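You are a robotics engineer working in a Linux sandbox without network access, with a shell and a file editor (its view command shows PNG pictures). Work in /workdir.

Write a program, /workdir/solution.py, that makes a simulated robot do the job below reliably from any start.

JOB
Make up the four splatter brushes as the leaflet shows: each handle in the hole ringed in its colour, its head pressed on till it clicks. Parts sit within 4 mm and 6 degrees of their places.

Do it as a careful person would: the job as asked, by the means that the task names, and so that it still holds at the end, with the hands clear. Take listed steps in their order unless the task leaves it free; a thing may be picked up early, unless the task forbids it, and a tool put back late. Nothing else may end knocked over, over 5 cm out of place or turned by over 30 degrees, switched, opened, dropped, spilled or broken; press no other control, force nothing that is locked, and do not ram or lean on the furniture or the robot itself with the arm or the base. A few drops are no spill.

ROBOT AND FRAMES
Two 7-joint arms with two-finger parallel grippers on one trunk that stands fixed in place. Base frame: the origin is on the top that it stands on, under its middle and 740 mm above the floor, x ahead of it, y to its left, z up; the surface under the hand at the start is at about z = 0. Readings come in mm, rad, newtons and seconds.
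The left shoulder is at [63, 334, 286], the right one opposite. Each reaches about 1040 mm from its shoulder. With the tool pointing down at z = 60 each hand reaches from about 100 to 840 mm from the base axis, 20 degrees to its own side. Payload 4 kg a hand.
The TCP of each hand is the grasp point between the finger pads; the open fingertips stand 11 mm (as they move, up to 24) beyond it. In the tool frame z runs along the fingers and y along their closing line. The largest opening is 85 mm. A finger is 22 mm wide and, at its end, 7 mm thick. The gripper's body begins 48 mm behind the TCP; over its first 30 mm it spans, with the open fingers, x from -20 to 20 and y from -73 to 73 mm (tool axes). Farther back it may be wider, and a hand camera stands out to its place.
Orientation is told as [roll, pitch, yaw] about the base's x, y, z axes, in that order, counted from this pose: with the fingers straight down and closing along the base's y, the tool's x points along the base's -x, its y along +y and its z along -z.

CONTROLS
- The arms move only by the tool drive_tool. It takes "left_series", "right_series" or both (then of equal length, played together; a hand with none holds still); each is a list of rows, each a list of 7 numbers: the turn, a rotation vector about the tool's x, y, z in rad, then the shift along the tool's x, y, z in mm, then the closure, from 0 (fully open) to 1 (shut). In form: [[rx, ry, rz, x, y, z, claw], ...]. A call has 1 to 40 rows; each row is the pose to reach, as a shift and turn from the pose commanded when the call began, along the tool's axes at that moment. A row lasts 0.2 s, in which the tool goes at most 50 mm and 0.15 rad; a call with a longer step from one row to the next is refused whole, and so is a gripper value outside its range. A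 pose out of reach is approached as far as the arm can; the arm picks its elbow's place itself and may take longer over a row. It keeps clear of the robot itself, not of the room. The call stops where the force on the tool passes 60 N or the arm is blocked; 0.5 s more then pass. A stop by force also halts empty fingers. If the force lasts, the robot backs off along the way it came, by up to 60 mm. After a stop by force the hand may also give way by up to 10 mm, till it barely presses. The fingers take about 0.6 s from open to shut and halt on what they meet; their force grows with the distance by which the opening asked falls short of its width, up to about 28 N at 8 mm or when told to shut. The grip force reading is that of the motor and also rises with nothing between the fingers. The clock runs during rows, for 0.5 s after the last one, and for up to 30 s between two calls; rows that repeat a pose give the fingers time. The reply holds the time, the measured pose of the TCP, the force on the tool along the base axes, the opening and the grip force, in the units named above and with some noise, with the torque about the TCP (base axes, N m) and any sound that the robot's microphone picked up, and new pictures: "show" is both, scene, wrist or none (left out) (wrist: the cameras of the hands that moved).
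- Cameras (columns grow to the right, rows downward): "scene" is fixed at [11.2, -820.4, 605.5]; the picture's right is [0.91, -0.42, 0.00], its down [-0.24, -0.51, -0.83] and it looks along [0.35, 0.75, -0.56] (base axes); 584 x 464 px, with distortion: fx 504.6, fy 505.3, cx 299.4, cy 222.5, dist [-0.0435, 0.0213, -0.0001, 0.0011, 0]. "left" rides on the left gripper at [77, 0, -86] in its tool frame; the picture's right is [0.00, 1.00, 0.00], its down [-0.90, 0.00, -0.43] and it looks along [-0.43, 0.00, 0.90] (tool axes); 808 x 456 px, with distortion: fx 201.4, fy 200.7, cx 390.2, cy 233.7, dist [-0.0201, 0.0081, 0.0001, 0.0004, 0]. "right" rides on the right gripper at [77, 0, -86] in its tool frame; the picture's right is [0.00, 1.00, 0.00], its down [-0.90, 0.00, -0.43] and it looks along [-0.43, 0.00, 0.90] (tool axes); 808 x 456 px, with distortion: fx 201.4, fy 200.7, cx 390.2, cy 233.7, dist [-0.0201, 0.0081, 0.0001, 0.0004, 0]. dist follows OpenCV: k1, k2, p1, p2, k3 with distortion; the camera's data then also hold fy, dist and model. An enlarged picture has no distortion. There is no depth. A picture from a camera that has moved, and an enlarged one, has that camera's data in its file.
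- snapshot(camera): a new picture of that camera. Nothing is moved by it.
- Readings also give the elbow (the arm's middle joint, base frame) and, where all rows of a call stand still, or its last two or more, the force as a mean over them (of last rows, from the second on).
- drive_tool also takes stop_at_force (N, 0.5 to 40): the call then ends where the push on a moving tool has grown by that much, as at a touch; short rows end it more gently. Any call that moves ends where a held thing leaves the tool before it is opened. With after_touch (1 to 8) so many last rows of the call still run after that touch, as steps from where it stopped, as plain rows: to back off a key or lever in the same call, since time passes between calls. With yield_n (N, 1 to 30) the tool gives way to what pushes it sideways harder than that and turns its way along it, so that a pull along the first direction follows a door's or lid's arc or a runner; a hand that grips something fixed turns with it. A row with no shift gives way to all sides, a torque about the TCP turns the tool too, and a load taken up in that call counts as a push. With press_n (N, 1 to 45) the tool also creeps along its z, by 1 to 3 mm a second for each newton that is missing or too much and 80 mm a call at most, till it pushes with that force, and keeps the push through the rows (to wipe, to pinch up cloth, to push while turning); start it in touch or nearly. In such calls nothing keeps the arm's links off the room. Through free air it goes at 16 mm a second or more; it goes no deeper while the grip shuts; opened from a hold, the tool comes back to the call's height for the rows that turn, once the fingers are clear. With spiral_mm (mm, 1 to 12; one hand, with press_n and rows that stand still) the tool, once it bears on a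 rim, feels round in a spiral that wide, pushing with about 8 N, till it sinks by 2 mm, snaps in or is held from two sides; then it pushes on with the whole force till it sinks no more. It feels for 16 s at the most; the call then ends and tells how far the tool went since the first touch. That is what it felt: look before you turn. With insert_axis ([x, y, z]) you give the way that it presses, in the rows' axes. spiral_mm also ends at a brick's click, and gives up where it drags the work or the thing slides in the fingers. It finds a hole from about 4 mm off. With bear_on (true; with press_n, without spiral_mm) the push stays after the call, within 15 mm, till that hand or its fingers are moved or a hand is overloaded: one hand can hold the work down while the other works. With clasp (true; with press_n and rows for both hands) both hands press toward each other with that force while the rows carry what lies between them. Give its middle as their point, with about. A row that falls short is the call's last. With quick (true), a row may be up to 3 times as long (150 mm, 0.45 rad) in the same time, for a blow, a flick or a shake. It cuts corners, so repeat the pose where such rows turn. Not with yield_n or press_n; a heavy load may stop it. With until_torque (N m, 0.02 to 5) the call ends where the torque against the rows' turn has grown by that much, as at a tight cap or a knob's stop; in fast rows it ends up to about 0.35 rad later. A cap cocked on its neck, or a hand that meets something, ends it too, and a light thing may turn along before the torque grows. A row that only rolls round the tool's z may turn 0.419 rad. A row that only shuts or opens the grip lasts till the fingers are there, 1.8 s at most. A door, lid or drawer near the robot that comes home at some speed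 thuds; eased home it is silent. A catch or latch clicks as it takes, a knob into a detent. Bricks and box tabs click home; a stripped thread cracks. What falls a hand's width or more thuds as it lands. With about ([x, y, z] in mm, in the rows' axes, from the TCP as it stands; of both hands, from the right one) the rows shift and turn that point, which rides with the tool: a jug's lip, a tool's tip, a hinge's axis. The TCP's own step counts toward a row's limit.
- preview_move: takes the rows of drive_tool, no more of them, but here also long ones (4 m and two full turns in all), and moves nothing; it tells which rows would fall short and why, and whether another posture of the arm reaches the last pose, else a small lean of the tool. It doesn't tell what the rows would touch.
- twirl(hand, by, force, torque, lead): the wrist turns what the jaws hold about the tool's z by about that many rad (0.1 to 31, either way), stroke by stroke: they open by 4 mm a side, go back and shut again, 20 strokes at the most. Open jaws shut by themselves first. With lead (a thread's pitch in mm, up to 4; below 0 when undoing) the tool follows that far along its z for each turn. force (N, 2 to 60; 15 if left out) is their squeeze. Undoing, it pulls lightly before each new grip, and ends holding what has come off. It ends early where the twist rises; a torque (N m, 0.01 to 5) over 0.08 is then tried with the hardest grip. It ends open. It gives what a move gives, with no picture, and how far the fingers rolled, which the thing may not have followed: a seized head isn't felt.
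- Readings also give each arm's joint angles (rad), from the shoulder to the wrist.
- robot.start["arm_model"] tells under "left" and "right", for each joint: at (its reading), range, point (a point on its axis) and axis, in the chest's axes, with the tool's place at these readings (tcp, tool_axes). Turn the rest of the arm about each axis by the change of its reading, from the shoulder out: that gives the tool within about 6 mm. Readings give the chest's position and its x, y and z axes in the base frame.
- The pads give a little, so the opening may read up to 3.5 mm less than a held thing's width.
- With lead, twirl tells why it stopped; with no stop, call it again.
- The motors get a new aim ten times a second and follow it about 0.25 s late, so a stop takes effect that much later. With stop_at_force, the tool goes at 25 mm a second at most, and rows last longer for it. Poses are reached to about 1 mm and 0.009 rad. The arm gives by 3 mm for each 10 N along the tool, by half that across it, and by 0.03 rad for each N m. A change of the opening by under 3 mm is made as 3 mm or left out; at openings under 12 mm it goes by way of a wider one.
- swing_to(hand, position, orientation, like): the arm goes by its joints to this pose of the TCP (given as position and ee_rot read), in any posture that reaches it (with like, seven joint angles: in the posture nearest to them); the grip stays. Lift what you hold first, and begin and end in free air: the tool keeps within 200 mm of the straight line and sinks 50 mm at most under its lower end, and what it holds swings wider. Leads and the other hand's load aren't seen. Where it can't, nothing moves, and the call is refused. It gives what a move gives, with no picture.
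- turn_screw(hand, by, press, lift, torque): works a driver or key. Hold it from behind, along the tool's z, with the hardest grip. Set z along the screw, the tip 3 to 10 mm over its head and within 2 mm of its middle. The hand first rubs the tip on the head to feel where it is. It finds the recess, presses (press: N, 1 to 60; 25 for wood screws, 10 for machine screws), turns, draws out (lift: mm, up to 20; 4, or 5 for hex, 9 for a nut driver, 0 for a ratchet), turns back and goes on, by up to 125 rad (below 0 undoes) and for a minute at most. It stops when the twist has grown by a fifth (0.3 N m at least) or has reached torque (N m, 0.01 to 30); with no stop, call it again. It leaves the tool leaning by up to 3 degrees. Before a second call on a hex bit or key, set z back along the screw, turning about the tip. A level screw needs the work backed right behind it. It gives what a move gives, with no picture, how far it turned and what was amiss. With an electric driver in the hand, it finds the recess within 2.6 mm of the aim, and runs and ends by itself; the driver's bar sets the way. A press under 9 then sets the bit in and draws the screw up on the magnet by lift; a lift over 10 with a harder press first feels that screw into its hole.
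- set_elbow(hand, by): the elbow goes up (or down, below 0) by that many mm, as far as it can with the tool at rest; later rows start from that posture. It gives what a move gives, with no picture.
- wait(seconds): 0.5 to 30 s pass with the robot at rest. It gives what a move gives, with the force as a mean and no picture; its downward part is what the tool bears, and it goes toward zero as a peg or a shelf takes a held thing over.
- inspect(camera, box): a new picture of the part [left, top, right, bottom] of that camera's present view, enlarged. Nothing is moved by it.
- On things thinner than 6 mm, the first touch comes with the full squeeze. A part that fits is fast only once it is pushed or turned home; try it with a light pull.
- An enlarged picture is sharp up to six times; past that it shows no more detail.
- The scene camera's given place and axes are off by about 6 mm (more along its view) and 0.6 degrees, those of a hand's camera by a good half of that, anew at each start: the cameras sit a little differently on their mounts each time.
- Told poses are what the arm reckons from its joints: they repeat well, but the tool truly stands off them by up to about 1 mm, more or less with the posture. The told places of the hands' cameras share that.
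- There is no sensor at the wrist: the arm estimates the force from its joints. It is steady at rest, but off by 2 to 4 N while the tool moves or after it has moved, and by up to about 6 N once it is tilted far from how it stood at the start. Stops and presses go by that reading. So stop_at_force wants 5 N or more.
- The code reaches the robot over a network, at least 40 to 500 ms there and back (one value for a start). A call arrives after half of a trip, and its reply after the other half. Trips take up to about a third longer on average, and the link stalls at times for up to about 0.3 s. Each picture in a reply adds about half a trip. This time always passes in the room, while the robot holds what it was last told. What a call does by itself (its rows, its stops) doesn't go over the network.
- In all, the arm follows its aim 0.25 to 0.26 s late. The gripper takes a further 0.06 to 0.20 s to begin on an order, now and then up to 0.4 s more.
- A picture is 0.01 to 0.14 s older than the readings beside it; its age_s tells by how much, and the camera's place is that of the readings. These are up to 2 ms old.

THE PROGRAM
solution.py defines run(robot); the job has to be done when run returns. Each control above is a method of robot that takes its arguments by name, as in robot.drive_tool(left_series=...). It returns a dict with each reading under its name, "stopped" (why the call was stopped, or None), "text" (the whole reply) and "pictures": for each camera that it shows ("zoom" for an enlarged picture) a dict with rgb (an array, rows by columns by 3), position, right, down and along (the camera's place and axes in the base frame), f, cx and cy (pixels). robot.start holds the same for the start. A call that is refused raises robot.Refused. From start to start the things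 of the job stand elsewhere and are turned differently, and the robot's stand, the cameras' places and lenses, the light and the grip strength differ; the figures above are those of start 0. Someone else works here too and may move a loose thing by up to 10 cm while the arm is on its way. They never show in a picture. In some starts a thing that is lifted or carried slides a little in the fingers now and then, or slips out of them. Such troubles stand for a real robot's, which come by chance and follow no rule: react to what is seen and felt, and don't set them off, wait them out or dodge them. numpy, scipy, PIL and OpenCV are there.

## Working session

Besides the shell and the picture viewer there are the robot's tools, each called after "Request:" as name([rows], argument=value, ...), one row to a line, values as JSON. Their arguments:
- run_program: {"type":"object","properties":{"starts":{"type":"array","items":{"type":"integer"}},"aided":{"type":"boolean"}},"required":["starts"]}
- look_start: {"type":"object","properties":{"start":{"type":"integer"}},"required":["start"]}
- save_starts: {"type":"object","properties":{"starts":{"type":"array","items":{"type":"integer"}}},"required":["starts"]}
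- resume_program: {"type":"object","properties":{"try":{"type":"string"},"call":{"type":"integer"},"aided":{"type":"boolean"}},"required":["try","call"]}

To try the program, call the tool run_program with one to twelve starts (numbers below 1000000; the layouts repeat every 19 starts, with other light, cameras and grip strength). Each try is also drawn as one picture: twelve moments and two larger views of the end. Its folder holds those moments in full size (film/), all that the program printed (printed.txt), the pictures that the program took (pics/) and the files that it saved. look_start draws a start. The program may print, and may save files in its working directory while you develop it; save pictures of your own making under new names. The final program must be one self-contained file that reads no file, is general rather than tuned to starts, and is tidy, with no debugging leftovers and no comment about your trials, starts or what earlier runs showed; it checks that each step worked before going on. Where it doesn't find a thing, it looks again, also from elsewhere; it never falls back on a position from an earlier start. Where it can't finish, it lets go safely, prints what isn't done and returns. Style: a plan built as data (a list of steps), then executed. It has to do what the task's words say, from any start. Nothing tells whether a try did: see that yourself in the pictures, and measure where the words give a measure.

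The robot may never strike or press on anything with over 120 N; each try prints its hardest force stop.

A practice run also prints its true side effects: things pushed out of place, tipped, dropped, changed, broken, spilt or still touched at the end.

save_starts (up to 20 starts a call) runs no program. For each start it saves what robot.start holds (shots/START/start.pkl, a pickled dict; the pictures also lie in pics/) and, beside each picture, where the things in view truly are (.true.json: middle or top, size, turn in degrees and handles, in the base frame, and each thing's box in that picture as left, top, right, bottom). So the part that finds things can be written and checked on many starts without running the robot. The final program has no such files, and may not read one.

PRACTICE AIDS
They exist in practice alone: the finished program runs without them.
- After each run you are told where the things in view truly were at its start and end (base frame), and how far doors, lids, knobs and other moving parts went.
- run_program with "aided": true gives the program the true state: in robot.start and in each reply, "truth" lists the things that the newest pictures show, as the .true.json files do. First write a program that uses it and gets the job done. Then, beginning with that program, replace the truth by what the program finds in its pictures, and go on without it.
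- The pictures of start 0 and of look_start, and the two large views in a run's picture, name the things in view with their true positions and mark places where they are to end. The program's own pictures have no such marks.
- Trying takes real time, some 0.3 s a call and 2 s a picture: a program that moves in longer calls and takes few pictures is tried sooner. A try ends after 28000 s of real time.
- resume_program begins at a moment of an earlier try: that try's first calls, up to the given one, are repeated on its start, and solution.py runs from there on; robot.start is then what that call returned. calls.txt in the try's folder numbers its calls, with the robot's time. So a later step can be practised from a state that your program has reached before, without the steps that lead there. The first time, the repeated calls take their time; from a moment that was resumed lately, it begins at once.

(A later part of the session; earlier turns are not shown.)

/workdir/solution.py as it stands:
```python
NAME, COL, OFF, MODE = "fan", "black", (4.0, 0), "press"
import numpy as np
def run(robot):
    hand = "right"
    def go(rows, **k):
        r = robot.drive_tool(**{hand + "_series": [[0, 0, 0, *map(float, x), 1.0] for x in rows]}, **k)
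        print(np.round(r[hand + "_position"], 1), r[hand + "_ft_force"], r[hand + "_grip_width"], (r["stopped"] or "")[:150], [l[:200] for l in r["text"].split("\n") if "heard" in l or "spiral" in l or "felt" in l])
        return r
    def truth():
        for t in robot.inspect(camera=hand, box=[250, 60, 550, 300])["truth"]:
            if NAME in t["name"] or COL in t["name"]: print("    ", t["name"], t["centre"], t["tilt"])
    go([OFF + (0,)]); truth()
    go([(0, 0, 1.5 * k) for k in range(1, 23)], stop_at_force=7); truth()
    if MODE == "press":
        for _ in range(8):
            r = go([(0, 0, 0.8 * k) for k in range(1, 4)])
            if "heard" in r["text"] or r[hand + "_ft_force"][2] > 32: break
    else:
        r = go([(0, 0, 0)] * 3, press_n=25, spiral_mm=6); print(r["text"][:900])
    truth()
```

```bash
cd /workdir && cat src/e_arm.py src/f_cell.py src/g_holds.py
```

```text
# ---------------------------------------------------------------- the arms

CAMERA = Pose(np.array([77.0, 0.0, -86.0]), turn([0, -0.4445, 0]) @ turn(np.pi / 2 * UP))
PAD_HALF, PAD_TIP, PAD_THICK = 11.0, 23.9, 6.7
FULL_OPENING = 85.0
# The arms keep to one family of postures: the elbow out in front and the wrist bent.
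USUAL_RANGE = (np.array([-2.5, -0.3, -2.3, -np.pi, -np.pi, 0.13, -np.pi]), np.array([2.5, np.pi, 2.3] + 4 * [np.pi]))
SWING_ROOM = 12.0
JOINT_WEIGHTS = np.array([1.5, 1.5, 1, 1, 0.7, 0.8, 0.4])


def hand_balls(opening):
    """Balls (x, y, z, radius in the tool frame) that cover the hand behind its finger pads."""
    y = opening / 2
    side = [(8, y + 12, -18, 13), (-8, y + 12, -18, 13), (8, y + 28, -36, 13), (-8, y + 28, -36, 13),
            (0, y / 4 + 51, -63, 16), (0, 22, -72, 25), (-40, 8, -93, 15), (-40, 8, -112, 15), (62, 25, -151, 25)]
    middle = [(0, 0, -105, 40), (0, 0, -145, 43), (0, 0, -190, 45), (0, 0, -235, 48), (0, 0, -280, 50),
              (83, 0, -98, 22), (58, 0, -112, 15)]
    return np.array(side + [(x, -y, z, r) for x, y, z, r in side] + middle, float)


def finger_blocks(opening):
    """What the fingers hide from the hand's own camera."""
    y = opening / 2
    parts = ((y + 3.3, 5, (11, 3.3, 19)), (y + 10, -5, (7.5, 4, 22)), (y + 24, -42, (20, 22, 29)))
    return [box((0, side * out, z), half, 0.7) for out, z, half in parts for side in (-1, 1)]


def finger_points(shut, opening):
    """Points on the fingers, on their way from an opening to the width at which they shut."""
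    inner, outer = shut / 2, opening / 2 + PAD_THICK
    across, out = np.linspace(-PAD_HALF, PAD_HALF, 7), np.linspace(inner, outer, 5)
    side = [(x, y, PAD_TIP) for x in across for y in out]
    side += [(x, y, z) for x in (-PAD_HALF, PAD_HALF) for y in out[::2] for z in (20, 16, 11, 5, -3, -12)]
    side += [(x, outer + 6.5, z) for x in (-7.5, 0, 7.5) for z in (17, 10, 0)]
    return np.vstack([side, np.array(side) * [1, -1, 1]])


class Chain:
    """Kinematics of one arm, for many postures at once."""

    def __init__(self, start, hand):
        model = start["arm_model"][hand]
        chest = Pose(np.array(start["chest position"]), np.array(start["chest axes"]).T)
        self.home, (self.low, self.high) = np.array(model["at"]), np.clip(np.array(model["range"]).T, *USUAL_RANGE)
        self.points, self.axes = chest.out(model["point"]), unit(np.array(model["axis"]) @ chest.R.T)
        self.tool = chest @ Pose(np.array(model["tcp"]), Rotation.from_matrix(model["tool_axes"]).inv().as_matrix())
        self.skews = np.array([np.cross(np.eye(3), axis) for axis in self.axes])

    def forward(self, postures):
        """Tool places and axes, and the points and axes of the joints."""
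        change = np.atleast_2d(postures) - self.home
        R, t = np.tile(np.eye(3), (len(change), 1, 1)), np.zeros((len(change), 3))
        points, axes = np.empty((2, len(change), 7, 3))
        for j, skew in enumerate(self.skews):
            points[:, j], axes[:, j] = R @ self.points[j] + t, R @ self.axes[j]
            angle = change[:, j, None, None]
            R = R @ (np.eye(3) + np.sin(angle) * skew + (1 - np.cos(angle)) * (skew @ skew))
            t = points[:, j] - R @ self.points[j]
        return R @ self.tool.p + t, R @ self.tool.R, points, axes

    def solve(self, goal, seeds, rounds=40):
        """Postures near the seeds that give the goal, and which of them do."""
        postures = np.array(seeds, float)
        for _ in range(rounds):
            p, R, points, axes = self.forward(postures)
            error = np.hstack([(goal.p - p) / 300, turn_between(R, goal.R)])
            if np.abs(error).max() < 1e-4:
                break
            effect = np.concatenate([cross(axes, p[:, None] - points) / 300, axes], 2)
            damped = effect.transpose(0, 2, 1) @ effect + 0.002 * np.eye(6)
            step = (effect @ np.linalg.solve(damped, error[..., None]))[..., 0]
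            step /= np.maximum(1, 2 * np.abs(step).max(1, keepdims=True))
            postures = np.clip(postures + step, self.low + 0.12, self.high - 0.12)
        return postures, np.abs(error).max(1) < 1e-3

    def room(self, postures, blocks, balls):
        """How far each posture keeps the arm, and the balls that ride on the tool, from everything."""
        p, R, points, _ = self.forward(postures)
        shoulder, elbow, wrist = points[:, 1, None], points[:, 3, None], points[:, 5, None]
        upper = shoulder + (elbow - shoulder) * np.array([0.4, 0.6, 0.8, 1.0])[:, None]
        lower = elbow + (wrist - elbow) * np.array([0.2, 0.4, 0.6, 0.8, 1.0])[:, None]
        hand = p[:, None] + balls[:, :3] @ R.transpose(0, 2, 1)
        column = rod(self.points[0] * [1, 1, 0], self.points[0] + 120 * UP, 54)
        outside = clearance(blocks + [column], np.concatenate([upper, lower, hand], 1), np.r_[[62] * 9, balls[:, 3]])
        inside = np.linalg.norm(hand[:, :, None] - upper[:, None], axis=-1) - balls[:, 3, None] - 60
        return np.minimum(outside, inside.min((1, 2)))


class Arm:
    """One arm with its hand and camera.

    load names the part in the hand, held is its pose there and hold the grip it was taken with.
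    """

    def __init__(self, robot, hand):
        self.robot, self.hand = robot, hand
        self.side = 1 if hand == "left" else -1
        self.chain = Chain(robot.start, hand)
        self.lens = robot.start["pictures"][hand]
        self.reply = robot.start
        self.aim = self.pose
        self.mount, self.mat = CAMERA, None
        self.opening = FULL_OPENING
        self.load = self.held = self.hold = None
        self.deliveries, self.clicked = 0, False
        self.parked = []
        self.rng = np.random.default_rng(0)

    def read(self, name):
        return np.array(self.reply[f"{self.hand}_{name}"], float)

    @property
    def pose(self):
        return Pose(self.read("position"), Rotation.from_euler("xyz", self.read("ee_rot")).as_matrix() @ TOOL_DOWN)

    @property
    def posture(self):
        return self.read("joint angles")

    @property
    def width(self):
        return float(self.read("grip_width"))

    def blocks(self):
        """This arm as an obstacle to the other."""
        points, tool = self.chain.forward(self.posture)[2][0], self.pose
        joints = [points[0] * [1, 1, 0], points[1], points[3], points[5], tool.along(-100)]
        return [rod(a, b, 62) for a, b in zip(joints, joints[1:])] + [box((25, 0, -80), (70, 65, 95), 15).at(tool)]

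    def balls(self):
        fingers = [(0, side * (self.width / 2 + 5), z, 12.5) for side in (-1, 1) for z in (0, 14)]
        load = SHAPES[self.load].balls(self.held) if self.load else ()
        return np.vstack([hand_balls(self.width), *fingers, *load])

    def drive(self, rows, **options):
        rows = [[*map(float, row), float(1 - self.opening / FULL_OPENING)] for row in rows]
        self.reply = self.robot.drive_tool(**{f"{self.hand}_series": rows}, **options)
        self.clicked |= bool(re.search("heard:.*(snap|click)", self.reply["text"]))
        return self.reply["stopped"]

    def slide(self, goal, step=15.0, **options):
        """Go straight from the pose last commanded to a new one; tells why the arm stopped short, if it did."""
        start = self.aim
        move = np.r_[start.R.T @ turn_between(start.R, goal.R), start.into(goal.p)]
        count = int(np.clip(np.ceil(max(np.linalg.norm(move[3:]) / step, np.linalg.norm(move[:3]) / 0.1)), 1, 40))
        stopped = self.drive(move * np.arange(1, count + 1)[:, None] / count, **options)
        if stopped:
            move *= np.clip(start.into(self.pose.p) @ move[3:] / (move[3:] @ move[3:] + 1e-6), 0, 1)
        self.aim = start @ Pose(move[3:], turn(move[:3]))
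        return stopped

    def at(self, goal):
        return np.linalg.norm(goal.p - self.pose.p) < 1.2 and np.linalg.norm(turn_between(self.pose.R, goal.R)) < 0.015

    def glide(self, goal):
        """Go straight to a pose through what should be free air."""
        for _ in range(2):
            stopped = self.slide(goal, step=8.0, stop_at_force=12)
            if stopped:
                raise Trouble(f"the {self.hand} hand was stopped: {stopped}")
            if self.at(goal):
                return
            self.aim = self.pose
        if np.linalg.norm(goal.p - self.pose.p) > 3:
            raise OutOfReach(f"the {self.hand} hand fell short")

    def grip(self, opening):
        self.opening = float(np.clip(opening, 0, FULL_OPENING))
        self.drive(np.zeros((3, 6)))

    def reach(self, poses, blocks, balls, start=None, margin=6.0, spare=0.15):
        """The cheapest posture at the first pose from which the arm can follow the rest, and its cost."""
        chain, start = self.chain, self.posture if start is None else start
        if max(np.linalg.norm(pose.along(-309) - chain.points[1]) for pose in poses) > 725:
            return None, np.inf
        seeds = [start, start + self.rng.normal(0, 0.6, (20, 7)), self.rng.uniform(chain.low, chain.high, (70, 7))]
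        first, good = chain.solve(poses[0], np.vstack(seeds))
        first = now = first[good]
        cost = 0.5 * (np.abs(first - start) * JOINT_WEIGHTS).sum(1)
        for pose, least in zip(poses, [max(margin, SWING_ROOM)] + [margin] * len(poses)):
            if not len(first):
                break
            now, good = chain.solve(pose, now, 12)
            slack, room = np.minimum(now - chain.low, chain.high - now), chain.room(now, blocks, balls)
            elbow = chain.forward(now)[2][:, 3, 2]
            cost = cost + (8 * np.maximum(0.45 - slack, 0).sum(1) + np.maximum(600 - elbow, 0) / 70
                           + 5 * np.maximum(0.45 - now[:, 3], 0) + np.maximum(25 - room, 0) / 12) / len(poses)
            good &= (room > least) & (slack.min(1) > spare)
            first, now, cost = first[good], now[good], cost[good]
        return (first[cost.argmin()], cost.min()) if len(first) else (None, np.inf)

    def route(self, goal, blocks, balls):
        """Postures to pass through so that the swing to a posture stays in free air."""
        chain, ends = self.chain, np.array([self.posture, goal])
        tight, tools = chain.room(ends, blocks, balls) - 3, chain.forward(ends)[0]

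        def free(a, b):
            path = np.linspace(a, b, int(np.abs(b - a).max() / 0.05) + 2)
            gone = np.linalg.norm(chain.forward(path)[0][:, None] - tools, axis=2)
            return (chain.room(path, blocks, balls) > np.minimum((tight + 0.2 * gone).min(1), 25)).all()

        if free(*ends):
            return [goal]
        share = np.clip(self.rng.uniform(-0.3, 1.3, (600, 1)), 0, 1)
        scatter = self.rng.uniform(0, 0.6, (600, 1)) * self.rng.normal(0, 1, (600, 7))
        stops = ends[0] + share * (goal - ends[0]) + scatter
        places = tools[0] + share * (tools[1] - tools[0]) + self.rng.uniform((-100, -80, -30), (150, 80, 280), (600, 3))
        stops, _ = chain.solve(Pose(places, chain.forward(stops)[1]), stops, 6)
        stops = np.clip(stops, chain.low + 0.15, chain.high - 0.15)
        p, R, _, _ = chain.forward(stops)
        over_table = (p[:, 0] > 130) & (p[:, 2] < 500) & (R[:, 2, 2] < 0.1)
        stops = np.vstack([ends, stops[over_table & (chain.room(stops, blocks, balls) > 30)][:250]])
        costs = 0.3 + np.linalg.norm((stops[:, None] - stops) * JOINT_WEIGHTS, axis=2) ** 1.5
        tried = {}
        for _ in range(400):
            before = dijkstra(costs, indices=1, return_predecessors=True)[1]
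            way = [0]
            while way[-1] > 1 or len(way) == 1:
                way.append(before[way[-1]])
            if way[-1] < 0:
                break
            for a, b in zip(way, way[1:]):
                tried[a, b] = tried.get((a, b)) or free(stops[a], stops[b])
                if not tried[a, b]:
                    costs[a, b] = costs[b, a] = np.inf
                    break
            else:
                for k in range(len(way) - 2, 0, -1):
                    if free(stops[way[k - 1]], stops[way[k + 1]]):
                        del way[k]
                return list(stops[way[1:]])
        raise Trouble("no free way for the arm")

    def swing(self, goal):
        """Go to a posture by the joints, in pieces that keep close to the way that was checked."""
        start = self.posture
        p, R, _, _ = self.chain.forward(np.linspace(start, goal, 9))
        widest, bow = np.abs(goal - start).max(), np.linalg.norm(p - np.linspace(p[0], p[-1], 9), axis=1).max()
        if widest < 2.6 and bow < 45:
            angles = Rotation.from_matrix(R[-1] @ TOOL_DOWN).as_euler("xyz")
            try:
                self.reply = self.robot.swing_to(hand=self.hand, position=p[-1].tolist(),
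                                                 orientation=angles.tolist(), like=goal.tolist())
            except self.robot.Refused as refusal:
                if widest < 0.5:
                    raise Trouble(f"the swing was refused: {refusal}") from refusal
            else:
                self.aim = self.pose
                if self.reply["stopped"]:
                    raise Trouble(f"the swing was stopped: {self.reply['stopped']}")
                return
        self.swing((start + goal) / 2)
        self.swing(goal)

    def zoom(self, frame):
        picture = self.robot.inspect(camera=self.hand, box=[int(edge) for edge in frame])["pictures"]["zoom"]
        tool = self.pose
        return View(picture, tool @ self.mount, tool, [block.at(tool) for block in finger_blocks(self.width)])

    def look(self, point, span):
        """An enlarged picture that shows at least span mm about a point."""
        size = np.array(self.lens["rgb"].shape[1::-1])
        seen = (self.pose @ self.mount).into(point)
        half = size / size[1] * np.clip(self.lens["f"] * span / seen[2], size[1] / 6, size[1] - 2) / 2
        middle = np.clip(self.lens["f"] * seen[:2] / seen[2] + [self.lens["cx"], self.lens["cy"]], half, size - half)
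        return self.zoom([*(middle - half), *(middle + half)])


# ---------------------------------------------------------------- the workplace

TABLE = box((400, 0, -50), (3000, 3000, 50))
TRUNK = (rod((0, 0, 0), (0, 0, 75), 62), box((-110, 0, 400), (75, 110, 400)))
UNSEEN = box((500, 0, 0), (380, 700, 280))
CLOSE_UP = 85.0
PARKING = ((260, 640, 420), (360, 560, 420), (140, 700, 440))


def down_at(point, yaw=0.0, roll=0.0):
    return Pose(np.array(point, float), turn([roll, 0, 0]) @ turn(yaw * UP) @ TOOL_DOWN)


@dataclass(frozen=True)
class Way:
    """Poses for the tool to pass through in straight lines; for work on a part: above it, near, there, away."""
    poses: tuple
    cost: float = 0.0
    opening: float = FULL_OPENING

    @property
    def there(self):
        return self.poses[2]


def choose(arm, ways, blocks, margin, limit=np.inf, later=lambda way: 0.0):
    """The cheapest way under a limit that the arm can follow: its cost, the way and the posture to begin it in.

    later tells what a way will cost in the moves that come after it.
    """
    best = (limit, None, None)
    for way in sorted(ways, key=lambda way: way.cost):
        if way.cost + 0.6 < best[0]:
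            posture, strain = arm.reach(way.poses, blocks, hand_balls(way.opening), margin=margin)
            cost = way.cost + 0.3 * strain
            if cost < best[0]:
                best = min(best, (cost + later(way), way, posture), key=lambda choice: choice[0])
    return best


class Cell:
    """The two arms, what is known of the things, and safe ways to move among them.

    places: the poses of the things, without the part in the hand; bare: the mat as last seen;
    fitted: handles seen in their holes and heads pressed home; misses: failed tries to grip each part;
    mishaps: what is worth another try, a fit that has too little to go on included.
    """

    def __init__(self, robot):
        self.arms = {hand: Arm(robot, hand) for hand in ("left", "right")}
        self.working = self.arms["left"]
        self.places, self.bare = {}, None
        self.fitted, self.misses = set(), Counter()
        self.troubles, self.upset, self.surveyed = 0, False, False
        self.mishaps = (Trouble, robot.Refused, ValueError)

    def other(self, arm):
        return self.arms["left" if arm.hand == "right" else "right"]

    def use(self, arm):
        """Give an arm the table to itself."""
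        self.park(self.other(arm))
        self.working = arm
        return arm

    def handy(self, arm, point):
        """Give the table to this arm, unless the other is much nearer to a point or alone can look at it."""
        def distance(either):
            return np.linalg.norm(point - either.chain.points[1]) - 150 * (either is arm)

        near, far = sorted(self.arms.values(), key=distance)
        return self.use(near if self.lookout(near, point) is not None else far)

    def in_stand(self):
        """The parts that stand in the stand or on a handle there."""
        return [name for name, pose in self.places.items() if name not in FIXTURES and is_upright(pose)
                and (np.abs(self.places["stand"].into(pose.p)[:2]) < (117, 31)).all()]

    def place_stand(self, stand):
        """Note a new place of the stand, and of what stands in it."""
        stand = Pose(stand.p * [1, 1, 0], stand.R)
        for name in self.in_stand():
            self.places[name] = stand @ self.places["stand"].inverse() @ self.places[name]
        self.places["stand"] = stand

    def things(self, without=()):
        blocks = [block for name, pose in self.places.items() if name not in without
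                  for block in SHAPES[name].blocks(pose)]
        beyond = WALL.at(self.places["leaflet"]) if "leaflet" in self.places else UNSEEN
        return [TABLE, *TRUNK, *blocks, beyond]

    def obstacles(self, arm):
        return self.things() + self.other(arm).blocks()

    def travel(self, arm, posture):
        for stop in arm.route(posture, self.obstacles(arm), arm.balls()):
            arm.swing(stop)

    def go(self, arm, ways, margin=6.0, **options):
        """Swing to the beginning of the best of some ways, and return that way."""
        _, way, posture = choose(arm, ways, self.obstacles(arm), margin, **options)
        if way is None:
            raise OutOfReach(f"the {arm.hand} hand cannot get there")
        self.travel(arm, posture)
        return way

    def park(self, arm):
        spots = [np.array(spot) * [1, arm.side, 1] for spot in PARKING]
        if min(np.linalg.norm(arm.pose.p - spot) for spot in spots) > 20:
            self.go(arm, [Way((down_at(spot, arm.side * 1.0),), 5.0 * rank) for rank, spot in enumerate(spots)])
        arm.parked = arm.blocks()

    def lookout(self, arm, point, height=CLOSE_UP):
        """A posture with the hand above a point and room to roll the wrist all round, if the arm has one."""
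        balls = arm.balls()
        outer = balls[(balls[:, :2] != 0).any(1) | (balls[:, 2] > 0)]
        swept = [np.column_stack([outer[:, :3] @ turn(roll * UP), outer[:, 3]]) for roll in np.arange(0.52, 6.2, 0.52)]
        blocks = self.things() + self.other(arm).parked
        away = unit((point - arm.chain.points[1]) * [1, 1, 0])
        leans = [np.zeros(3), 0.3 * away, -0.3 * away, 0.3 * heading(np.pi), 0.55 * away, -0.55 * away]
        choices = itertools.product(leans, (0, 50, 110))
        for lean, more in sorted(choices, key=lambda choice: 200 * np.linalg.norm(choice[0]) + choice[1]):
            R = turn(cross(UP, lean)) @ down_at(point, np.arctan2(-arm.pose.R[1, 0], -arm.pose.R[0, 0])).R
            pose = Pose(point - (height + more) * R[:, 2], R)
            posture, _ = arm.reach([pose], blocks, np.vstack([balls, *swept]), margin=15.0, spare=0.25)
            if posture is not None:
                return posture
        return None

    def views(self, arm, point, span, rolls=(-2.1, 0.0, 2.1), height=CLOSE_UP):
        """Close pictures of a point from several sides, got by rolling the wrist above it."""
        posture, views = self.lookout(arm, point, height), []
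        if posture is None:
            raise OutOfReach(f"the {arm.hand} hand cannot look there")
        for roll in sorted(rolls, reverse=bool(arm.posture[6] > 0)):
            self.travel(arm, np.r_[posture[:6], roll])
            views.append(arm.look(point, span))
        return views


# ---------------------------------------------------------------- ways to hold a part

@dataclass(frozen=True)
class Grip:
    """A family of holds, each entry from the best choice to the worst.

    slants: degrees between the fingers and the part's axis, and whether the camera is on the
    side of its upper (1) or lower (-1) end; depths: how far the pads reach past the axis;
    fronts: how far they stay from the lower end; openings: of the fingers on their way there;
    widths: the least and the most that they may read once they are shut.
    """
    slants: tuple
    depths: tuple
    fronts: tuple
    openings: tuple
    widths: tuple

    def holds(self, part, pose):
        """For each way to turn the hand to a part: (cost, opening, tool pose) of its holds, cheapest first."""
        if is_upright(pose):
            above, rolls, roll_cost = pose.R[:, 0], range(0, 360, 180 if part.bladed else 45), 0.0
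        else:
            above, rolls, roll_cost = unit(UP - pose.axis[2] * pose.axis), (0, 10, -10, 20, -20, 32, -32), 0.25
        for (i, (slant, camera)), (j, roll) in itertools.product(enumerate(self.slants), enumerate(rolls)):
            out = turn(np.radians(roll) * pose.axis) @ above
            sin, cos = np.sin(np.radians(slant)), np.cos(np.radians(slant))
            R = axes_from(-cos * pose.axis - sin * out, camera * (sin * pose.axis - cos * out))
            holds = []
            for choice in itertools.product(*map(enumerate, (self.depths, self.fronts, self.openings))):
                ranks, (depth, front, opening) = zip(*choice)
                tips = pose.along(front + PAD_HALF * sin) + (PAD_HALF * abs(cos) - depth) * out
                corner = front + PAD_HALF * sin * (1 + np.sign(round(cos, 3)))
                bite = depth - max(-corner, corner - part.barrel, 0) * abs(cos) / max(sin, 1e-9)
                cost = 0.3 * i + roll_cost * j + np.dot(ranks, (0.8, 0.4, 1.2))
                if bite > 2.2 or slant == 0:
                    holds.append((cost, opening, Pose(tips - PAD_TIP * R[:, 2], R)))
            yield sorted(holds, key=lambda hold: hold[0])


# A slanting hold lets the hand take a lying part and turn it upright.
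HANDLE_GRIP = Grip(slants=((45, -1), (52, -1), (38, -1), (60, -1)),
                   depths=(11, 8, 5.5, 4), fronts=(54, 47, 61, 40, 70), openings=(28, 21), widths=(11, 16))
RAISING_GRIP = Grip(slants=((60, 1), (55, 1), (65, 1), (45, -1), (40, -1)),
                    depths=(6.5, 5.5, 4.5, 3.5), fronts=(2.5, 4.5), openings=(28, 23), widths=(14.5, 19.8))
# Any hold will do to move a part out of a tight corner.
FREEING_GRIP = Grip(slants=tuple(itertools.product((90, 70, 110, 125), (1, -1))),
                    depths=(5, 3.5, 2.5), fronts=(0, 6, -6, 14, -12, 30), openings=(28, 23), widths=(3, 22))
# Just above a ferrule's taper the pads cannot slide down under a push, and they set a blade square.
BLADE_GRIP = Grip(slants=((0, 1),), depths=(PAD_HALF,), fronts=(32,), openings=(28,), widths=(2.2, 7.5))
FITTING_GRIPS = {
    "flat": BLADE_GRIP,
    "stencil": replace(BLADE_GRIP, fronts=(7,), openings=(32,), widths=(15.5, 20)),
    "fan": BLADE_GRIP,
    "round": replace(BLADE_GRIP, widths=(7.8, 13)),
    **dict.fromkeys(RINGS, HANDLE_GRIP),
}


def free_holds(grip, part, pose, blocks):
    """For each way to turn the hand, the best hold that it can come down to without touching anything else."""
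    blocks = [block for block in blocks if block.distance(pose.p) < 350]
    near = [TABLE] + [block for block in blocks if block.distance(pose.along(part.length / 2)) < 90]
    width = 2 * part.radii(12.0)[1]
    bodies = {opening: (hand_balls(opening), finger_points(width, opening)) for opening in grip.openings}
    backs = np.array([0, 5, 12, 25, 45])[:, None, None] * UP
    for holds in grip.holds(part, pose):
        best = (np.inf,)
        for cost, opening, tool in itertools.takewhile(lambda hold: hold[0] < best[0], holds):
            balls, points = bodies[opening]
            gap = clearance(near, tool.out(points - backs)).min()
            if gap > 0.8 and clearance(blocks, tool.out(balls[:, :3] - backs), balls[:, 3]).min() > 3:
                best = min(best, (cost + 2 * max(2 - gap, 0), opening, tool), key=lambda hold: hold[0])
        if best[0] < np.inf:
            yield best
```

```bash
cd /workdir && cat /tmp/probe.py; echo ------; cat dev/trace.py; echo -----; cat dev/build.sh dev/final.sh; echo ----; cat dev/gaug.py; echo ---; cat dev/t42.py; echo; cat /tmp/a.py; cat dev/audit.py
```

```text
import numpy as np
def run(robot):
    hand = "right"
    def go(rows, **k):
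        r = robot.drive_tool(**{hand + "_series": [[0, 0, 0, *map(float, x), 1.0] for x in rows]}, **k)
        print(np.round(r[hand + "_position"], 1), r[hand + "_ft_force"], r[hand + "_grip_width"], (r["stopped"] or "")[:150], [l[:200] for l in r["text"].split("\n") if "heard" in l or "spiral" in l or "felt" in l])
        return r
    def truth():
        for t in robot.inspect(camera=hand, box=[250, 60, 550, 300])["truth"]:
            if NAME in t["name"] or COL in t["name"]: print("    ", t["name"], t["centre"], t["tilt"])
    go([OFF + (0,)]); truth()
    go([(0, 0, 1.5 * k) for k in range(1, 23)], stop_at_force=7); truth()
    if MODE == "press":
        for _ in range(8):
            r = go([(0, 0, 0.8 * k) for k in range(1, 4)])
            if "heard" in r["text"] or r[hand + "_ft_force"][2] > 32: break
    else:
        r = go([(0, 0, 0)] * 3, press_n=25, spiral_mm=6); print(r["text"][:900])
    truth()
------

import pickle, time, traceback
np.set_printoptions(precision=2, suppress=True, linewidth=200)
TRUE = {"brush stand": "stand", "handle board": "rack", "brush head board": "board", "brush leaflet": "leaflet"}
class Spy:
    def __init__(s, robot):
        s._r = robot; s.T = {}; s.start = robot.start; s.Refused = robot.Refused; s.n = 0; s.t = 0; s.pics = []; s.notes = []; s.see(robot.start)
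    def see(s, r):
        for t in r.get("truth", []): s.T[TRUE.get(t["name"], t["name"].split()[0])] = t
    def __getattr__(s, name):
        f = getattr(s._r, name)
        def call(**k):
            try: r = f(**k)
            except s.Refused as e:
                h = k.get("hand"); print("REFUSED", name, e, {a: np.array(b) for a, b in k.items()}, "from", h and np.array(s.last[h + "_joint angles"]), h and s.last[h + "_position"]); raise
            s.n += 1; s.t = r.get("t", s.t); s.see(r)
            if "t" in r and "left_position" in r: s.last = r
            if name == "swing_to":
                h = k["hand"]; dq = np.abs(np.array(r[h + "_joint angles"]) - k["like"]).max()
                if VERBOSE or dq > 0.3: print("   swing", s.n, h, np.array(k["position"]), np.array(k["like"]), "dq %.2f" % dq)
            if r.get("stopped") and "stop_at_force" not in k or r.get("stopped") and "as much as was asked" not in r["stopped"]: print("   STOPPED", s.n, name, r["stopped"])
            return r
        return call
def spy(robot):
    global SPY
    SPY = Spy(robot); return SPY
_zoom = Arm.zoom
def zoom(self, frame):
    v = _zoom(self, frame)
    SPY.pics.append(dict(n=SPY.n, hand=self.hand, png=cv2.imencode(".png", v.rgb.astype("u1")[:, :, ::-1])[1], f=v.f, cx=v.centre[0], cy=v.centre[1], w=self.width,
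                         tool=(v.tool.p, v.tool.R), camera=(v.camera.p, v.camera.R), mat=self.mat, truth=dict(SPY.T)))
    return v
Arm.zoom = zoom
def note(tag, name, values, pose):
    SPY.notes.append(dict(tag=tag, name=name, values=values, pose=(pose.p, pose.R), pic=len(SPY.pics) - 1, n=SPY.n))
    if tag in QUIET: return
    t = SPY.T.get(name); s = ""
    c = pose.p if name in FIXTURES else pose.along(SHAPES[name].length / 2)
    if t is not None:
        s = "err %s" % np.round(c - t["centre"], 1)[:2 if name in FIXTURES else 3] + " true tilt %s yaw %s" % (t["tilt"], t["yaw"])
    print("[%d p%d %.0fs] %s %s" % (SPY.n, len(SPY.pics) - 1, SPY.t, tag, name), np.round(np.array(values, float), 2), "at", np.round(c, 1),
          "tilt %.1f yaw %.1f" % (np.degrees(angle_between(pose.axis, UP)), np.degrees(yaw_of(pose))), s)
VERBOSE = False; QUIET = ("fixture", "sighted", "hover", "ring", "kind", "shine")
_slide = Arm.slide
def slide(self, goal, *a, **k):
    here = self.pose; r = _slide(self, goal, *a, **k)
    if VERBOSE or not r and np.linalg.norm(goal.p - self.pose.p) > 1.2: print("   slide", SPY.n, goal.p - here.p, "left", goal.p - self.pose.p, np.degrees(turn_between(self.pose.R, goal.R)), self.read("ft_force"))
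    return r
Arm.slide = slide
_run = run
import sys, builtins
LOG = open("log.txt", "w"); BRIEF = []
def print(*a, **k):
    builtins.print(*a, file=LOG); LOG.flush()
    s = " ".join(map(str, a))
    if s.startswith(("Trouble", "Not done", "END", "Traceback", "REFUSED", "   STOPPED", "All four")): builtins.print("[%d] %s" % (SPY.n, s[-600:]))
def run(robot):
    try:
        _run(robot)
    except Exception:
        print(traceback.format_exc())
    pickle.dump(dict(pics=SPY.pics, notes=SPY.notes), open("data.pkl", "wb"))
    print("END", SPY.n, "calls", len(SPY.pics), "pics", SPY.t, "s; cpu %.0f" % time.process_time())
-----
#!/bin/bash
# usage: build.sh [extra files appended]
cd /workdir && cat src/*.py "$@" > solution.py && python -c "import ast;ast.parse(open('solution.py').read())" && wc -l solution.py
#!/bin/bash
cd /workdir && cat src/*.py | grep -v '#dbg$' > ${1:-solution.py} && python - ${1:-solution.py} <<'P'
import ast,sys,re,collections,builtins
s=open(sys.argv[1]).read(); t=ast.parse(s)
words=collections.Counter(re.findall(r'[A-Za-z_]\w*',s))
for n in ast.walk(t):
    names=[]
    if isinstance(n,(ast.FunctionDef,ast.ClassDef)): names=[n.name]
    elif isinstance(n,(ast.Import,ast.ImportFrom)): names=[a.asname or a.name for a in n.names]
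    elif isinstance(n,ast.Name) and isinstance(n.ctx,ast.Store): names=[n.id]
    elif isinstance(n,ast.Attribute) and isinstance(n.ctx,ast.Store): names=[n.attr]
    for k in names:
        if words[k]<2 and not k.startswith('__') and k!='run': print('unused',k)
for f in ast.walk(t):
    if isinstance(f,ast.FunctionDef):
        st={n.id for n in ast.walk(f) if isinstance(n,ast.Name) and isinstance(n.ctx,ast.Store)}|{a.arg for a in f.args.args}
        ld={n.id for n in ast.walk(f) if isinstance(n,ast.Name) and isinstance(n.ctx,ast.Load)}
        for k in st-ld-{'_','self'}: print('unused local',f.name,k)
known=set(dir(builtins))|{n.id for n in ast.walk(t) if isinstance(n,ast.Name) and isinstance(n.ctx,ast.Store)}|{n.arg for n in ast.walk(t) if isinstance(n,ast.arg)}|{n.name for n in ast.walk(t) if isinstance(n,(ast.FunctionDef,ast.ClassDef,ast.ExceptHandler))}|{(a.asname or a.name) for n in ast.walk(t) if isinstance(n,(ast.Import,ast.ImportFrom)) for a in n.names}
print('undefined',{n.id for n in ast.walk(t) if isinstance(n,ast.Name)}-known)
L=s.split('\n'); print(len(L),'lines; over 120:',sum(len(l)>120 for l in L),'max',max(map(len,L)))
P
----
__name__='x'
exec(open('/workdir/dev/ov.py').read())
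import os
def cases(kinds):
    out=[]
    for d in sorted(glob.glob('/workdir/runs/0[3-9]*/data.pkl')):
        run=d.split('/')[-2]
        if run<'036': continue
        D=loadr(run); last=None
        for n in D['notes']:
            if n['tag']=='gauge' and n['name'] in kinds and len(n['values'])==5:
                v=D['V'][n['pic']]; T=D['pics'][n['pic']]['truth'].get(n['name'])
                pose=Pose(*n['pose']); held=v.tool.inverse()@pose
                prior=Pose(held.p-np.array(n['values'][1:4]),turn([0,-np.radians(n['values'][4]),0])@held.R)
                prior=squared(prior,False)
                out.append(dict(run=run,pic=n['pic'],name=n['name'],view=v,prior=prior,est=held,truth=T,first=last['tag']!='gauge' and last['tag']in('shut',),values=n['values']))
            last=n
    return out
---
exec(open('/workdir/dev/t40.py').read().split('def job')[0])
# spigot radius from standing handles
rows=[]
for d in sorted(glob.glob('/workdir/runs/04[4]*/data.pkl')):
    D=loadr(d.split('/')[-2])
    for n in D['notes']:
        if n['tag'] in('upright','examine') and n['name'] in RINGS:
            p=Pose(*n['pose']); v=D['V'][n['pic']]
            eye=p.into(v.camera.p); loc,tan=HANDLE.outline(eye,1.0); pts=p.out(loc); pix=v.project(pts)
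            way=v.project(pts+0.1*tan@p.R.T)-pix; good=v.shows(pts)&(np.linalg.norm(way,axis=1)>0.05)
            nrm=unit(way)[:,::-1]*[1,-1]; side=np.abs(tan[:,2])>0.9
            o=v.project(pts+0.1*unit(loc*[1,1,0])@p.R.T)-pix; sc=(o*nrm).sum(1)/0.1
            off,cl=edge_peaks(v,pix,nrm,8,1.2,1.5,3); k=(cl*np.exp(-0.5*(off/4)**2)).argmax(1); i=np.arange(len(k))
            for j in np.nonzero(good&side&(cl[i,k]>0.5))[0]: rows.append((loc[j,2],off[j,k[j]]/sc[j],n['tag']=='upright'))
R=np.array(rows)
for lo in (10,50,80,95,98,101,104):
    s=R[(R[:,0]>lo)&(R[:,0]<lo+3)]; print(lo,len(s),[np.round(np.percentile(s[s[:,2]==u,1],[25,50,75]),2) for u in (0,1) if (s[:,2]==u).any()])
H=[c for c in cases(HEADS) if c['truth'] and c['first']]
def gh(c,depth,sw):
    part=SHAPES[c['name']]; v=c['view']; tool=v.tool; before=c['prior']
    pivot=before.along(before.into([0,0,PAD_TIP-10])[2])
    (x,y,z),along=tool.R.T,tool.R@before.axis
    basis=freedoms([2.0*along,0.3*y,depth*cross(along,y)],[0.01*x,sw*y,0.01*z])
    p,f=fit_outline(part,tool@before,[v],basis,tool.out(pivot),(4,2))
    return np.r_[f,np.degrees(turn_between(tool.R@before.R,p.R)@y),(p.p-tool.out(before.p))@cross(along,y),np.degrees(angle_between(p.axis,UP)),c['truth']['tilt'],(p.along(part.length/2)-c['truth']['centre'])@cross(along,y)]
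for kind,pick in (('fitting',lambda c:abs(c['prior'].axis[2])>.95),('raising',lambda c:abs(c['prior'].axis[2])<.95)):
  for name in HEADS:
    S=[c for c in H if pick(c) and c['name']==name and c['truth']['tilt']<45]
    for a in ((0.8,0.05),(2.5,0.05),(2.5,0.04)):
        R=np.array([gh(c,*a) for c in S]); e=R[:,3]-R[:,4]
        print(kind,name,len(S),a,'fit %.3f min %.2f'%(R[:,0].mean(),R[:,0].min()),'sw mean %.1f sd %.1f'%(R[:,1].mean(),R[:,1].std()),'tilt err mean %.1f sd %.1f max %.1f'%(e.mean(),e.std(),np.abs(e).max()),'true tilt max %d'%R[:,4].max(),'centre err %.1f sd %.2f'%(R[:,5].mean(),R[:,5].std()))

exec(open('/workdir/dev/audit.py').read())
for h in HEADS:
    M=[r for r in rows['mount'] if r['name']==h]
    print(h,len(M),'touch est',pct([r['v'][0] for r in M]),'true',pct([r['v'][0]-r['err'][2] for r in M]),'tilt',pct([r['tt'] for r in M]))
    P=[r for r in rows['press'] if r['name']==h]
    print('   press clicked',sum(r['v'][0] for r in P),len(P),'steps',pct([r['v'][1] for r in P]),'force',pct([r['v'][-1] for r in P]))
    U=[r for r in rows['upright'] if r['name']==h and r['at'][2]>100]
    print('   final: fit',pct([r['v'][0] for r in U]),'tilt',pct([r['tilt'] for r in U]),'zerr',pct([r['err'][2] for r in U]),'true tilt',pct([r['tt'] for r in U]))
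    U=[r for r in rows['upright'] if r['name']==h and r['at'][2]<100 and r['tt']<10]
    print('   mat: fit',pct([r['v'][0] for r in U]),'tilt',pct([r['tilt'] for r in U]),'zerr',pct([r['err'][2] for r in U]),'true tilt',pct([r['tt'] for r in U]))
U=[r for r in rows['upright'] if r['name'] not in HEADS]
print('handles: fit',pct([r['v'][0] for r in U]),'tilt',pct([r['tilt'] for r in U]),'zerr',pct([r['err'][2] for r in U]),'true tilt',pct([r['tt'] for r in U]))
show('mount',lambda r:r['v'][0]>9 or abs(r['err'][2])>2)
show('press',lambda r:not r['v'][0])
import sys,re,glob,numpy as np,collections
np.set_printoptions(precision=2,suppress=True,linewidth=200)
rows=collections.defaultdict(list)
files=[f for a in sys.argv[1:] for f in sorted(glob.glob(f'/workdir/runs/{a}*/log.txt'))]
for f in files:
    for l in open(f):
        m=re.match(r'\[(\d+) p(\d+) (\d+)s\] (\w+) (\w+) (\[[^\]]*\]|\S+) at \[([^\]]*)\] tilt ([\d.]+) yaw (\S+) err \[([^\]]*)\] true tilt (\d+) yaw (\S+)',l)
        if m: rows[m[4]].append(dict(run=f.split('/')[-2],n=int(m[1]),pic=int(m[2]),name=m[5],v=np.array(m[6].strip('[]').split(),float),at=np.array(m[7].split(),float),tilt=float(m[8]),yaw=float(m[9]),err=np.array(m[10].split(),float),tt=int(m[11]),tyaw=float(m[12]),line=l.strip()))
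def show(tag,cond):
    for r in rows[tag]:
        if cond(r): print(r['run'],r['line'][:175])
def pct(x): return np.percentile(x,[0,2,10,50,90,98,100],axis=0).T
HEADS=('flat','stencil','fan','round')
```

```bash
cd /workdir && (echo 'NAME, COL, OFF, MODE = "fan","black",(4.0,0),"press"'; cat /tmp/probe.py) > solution.py && sed -n 410,420p runs/052_start307/calls.txt | cut -c1-200
```

```text
410 1201.5 s inspect
411 1204.1 s drive_tool
412 1205.8 s drive_tool
413 1208.9 s drive_tool
414 1213.3 s swing_to
415 1217.6 s swing_to
416 1220.6 s drive_tool
417 1220.8 s inspect
418 1222.4 s drive_tool
419 1225.4 s drive_tool
420 1226.9 s drive_tool
```

Request:
resume_program(try="052_start307", call=417, aided=true)

```text
start 307: the program ran to its end; ended at 1237 s after 13 calls; force stops 0; side effects: head fan is still touched; picture: runs/053_start307/film.png
truly, at the start (base frame, mm): brush stand middle [302.0, 89.0, 26.0], turned -144.0 degrees; red brush handle middle [446.0, 369.0, 25.0], turned -169.0 degrees; blue brush handle middle [344.0, 349.0, 25.0], turned -169.0 degrees; black brush handle middle [497.0, 378.0, 25.0], turned -169.0 degrees; yellow brush handle middle [395.0, 359.0, 25.0], turned -169.0 degrees; flat brush head middle [406.0, -64.0, 9.0], turned -81.0 degrees; stencil brush head middle [388.0, -130.0, 17.0], turned -135.0 degrees; fan brush head middle [458.0, -111.0, 15.0], turned -179.0 degrees; round brush head middle [283.0, -180.0, 10.0], turned -40.0 degrees; handle board middle [420.0, 363.0, 13.0], turned -79.0 degrees; brush head board middle [385.0, -155.0, 9.0], turned -90.0 degrees; brush leaflet middle [655.0, 30.0, 133.0], turned -88.0 degrees
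truly, at the end (base frame, mm): brush stand middle [302.0, 89.0, 26.0], turned -144.0 degrees; red brush handle middle [376.0, 142.0, 74.0], turned -150.0 degrees; blue brush handle middle [326.0, 107.0, 74.0], turned 27.0 degrees; black brush handle middle [276.0, 70.0, 73.0], turned 47.0 degrees; yellow brush handle middle [229.0, 37.0, 74.0], turned 50.0 degrees; flat brush head middle [376.0, 142.0, 143.0], turned -144.0 degrees; stencil brush head middle [326.0, 107.0, 141.0], turned -79.0 degrees; fan brush head middle [285.0, 77.0, 150.0], turned -145.0 degrees; round brush head middle [282.0, -180.0, 10.0], turned -40.0 degrees; brush head board middle [385.0, -155.0, 9.0], turned -90.0 degrees; handle board middle [421.0, 363.0, 13.0], turned -79.0 degrees; brush leaflet middle [655.0, 30.0, 133.0], turned -88.0 degrees
[280.7  73.6 203.5] [-0.6, -1.6, -1.1] 3.5  []
     black brush handle [278.0, 72.0, 74.0] 0
     fan brush head [281.0, 74.0, 172.0] 1
[280.8  74.2 186.8] [2.3, -1.3, -0.5] 3.5 stopped in row 15 (right hand): the force on the tool changed by as much as was asked; the commanded pose now lies on the row's line, as far along as  []
     black brush handle [278.0, 71.0, 74.0] 0
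     fan brush head [281.0, 74.0, 155.0] 1
[281.4  74.1 186.9] [2.2, -1.1, 2.9] 3.5  []
[281.8  74.5 186.8] [1.8, -1.5, 7.9] 3.5  []
[282.5  75.2 186.7] [1.4, -1.1, 11.2] 3.5  []
[282.5  75.6 186. ] [1.2, -0.9, 12.9] 3.5  []
[284.1  76.6 183.5] [2.5, 0.2, 13.7] 3.5  []
[285.4  77.4 182.6] [3.8, 1.4, 15.0] 3.5  []
[285.7  77.9 181.7] [4.6, 1.2, 17.7] 3.5  []
[287.4  78.9 180.4] [7.4, 2.9, 17.5] 3.5  []
     black brush handle [276.0, 70.0, 73.0] 5
     fan brush head [284.0, 77.0, 150.0] 26
```

```bash
cd /workdir && (echo 'NAME, COL, OFF, MODE = "fan","black",(4.0,0),"spiral"'; cat /tmp/probe.py) > solution.py
```

```text
(no output)
```

Request:
resume_program(try="052_start307", call=417, aided=true)

```text
start 307: the program ran to its end; ended at 1244 s after 6 calls; force stops 0; side effects: head fan is still touched; picture: runs/054_start307/film.png
truly, at the start (base frame, mm): brush stand middle [302.0, 89.0, 26.0], turned -144.0 degrees; red brush handle middle [446.0, 369.0, 25.0], turned -169.0 degrees; blue brush handle middle [344.0, 349.0, 25.0], turned -169.0 degrees; black brush handle middle [497.0, 378.0, 25.0], turned -169.0 degrees; yellow brush handle middle [395.0, 359.0, 25.0], turned -169.0 degrees; flat brush head middle [406.0, -64.0, 9.0], turned -81.0 degrees; stencil brush head middle [388.0, -130.0, 17.0], turned -135.0 degrees; fan brush head middle [458.0, -111.0, 15.0], turned -179.0 degrees; round brush head middle [283.0, -180.0, 10.0], turned -40.0 degrees; handle board middle [420.0, 363.0, 13.0], turned -79.0 degrees; brush head board middle [385.0, -155.0, 9.0], turned -90.0 degrees; brush leaflet middle [655.0, 30.0, 133.0], turned -88.0 degrees
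truly, at the end (base frame, mm): brush stand middle [302.0, 89.0, 26.0], turned -144.0 degrees; red brush handle middle [376.0, 142.0, 74.0], turned -150.0 degrees; blue brush handle middle [326.0, 107.0, 74.0], turned 27.0 degrees; black brush handle middle [276.0, 72.0, 73.0], turned 51.0 degrees; yellow brush handle middle [229.0, 37.0, 74.0], turned 50.0 degrees; flat brush head middle [376.0, 142.0, 143.0], turned -144.0 degrees; stencil brush head middle [326.0, 107.0, 141.0], turned -79.0 degrees; fan brush head middle [276.0, 77.0, 155.0], turned -144.0 degrees; round brush head middle [282.0, -180.0, 10.0], turned -40.0 degrees; brush head board middle [385.0, -155.0, 9.0], turned -90.0 degrees; handle board middle [421.0, 363.0, 13.0], turned -79.0 degrees; brush leaflet middle [655.0, 30.0, 133.0], turned -88.0 degrees
[280.8  73.7 203.3] [-0.5, -1.6, -1.1] 3.5  []
     black brush handle [278.0, 72.0, 74.0] 0
     fan brush head [281.0, 74.0, 172.0] 1
[280.9  74.4 186.9] [2.2, -1.5, 0.0] 3.5 stopped in row 15 (right hand): the force on the tool changed by as much as was asked; the commanded pose now lies on the row's line, as far along as  []
     black brush handle [278.0, 71.0, 74.0] 0
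     fan brush head [281.0, 74.0, 155.0] 1
[275.7  77.1 186.3] [2.9, -2.0, 9.1] 3.5  []
t: 1243.6
left_position: [259.6, 639.9, 420.4]
left_ee_rot: [-0.003, -0.002, 0.996]
left_ft_force: [-0.6, -1.0, 0.1]
left_mean force: [-0.57, -0.92, 0.11]
left_moment: [-0.09, -0.25, -0.39]
left_grip_width: 85.0
left_gripper_force: 0.1
left_joint angles: [-1.925, 0.463, -1.525, 1.326, 0.469, 1.766, 2.649]
left_elbow: [-14.0, 496.9, 665.0]
right_position: [275.7, 77.1, 186.3]
right_ee_rot: [0.003, 0.002, -2.513]
right_ft_force: [2.9, -2.0, 9.1]
right_mean force: [1.16, -1.31, 7.39]
right_moment: [0.05, -0.21, 0.33]
right_grip_width: 3.5
right_gripper_force: 39.6
right_joint angles: [1.487, 0.518, 0.607, 1.662, -0.323, 1.065, -0.155]
right_elbow: [84.0, -120.0, 649.9]
right joints allow a turn about the tool's z of: [3.316, -4.538]
the right tool went since the first touch: [-6.0, 1.7, -0.5]
chest position: [0.0, -0.0, 285.8]
chest axes: [[1.0, 0.0, 0.0001], [0.0, 1.0, 0.0], [-0.0001, 0.0,
     black brush handle [276.0, 72.0, 73.0] 3
     fan brush head [276.0, 77.0, 155.0] 3
```

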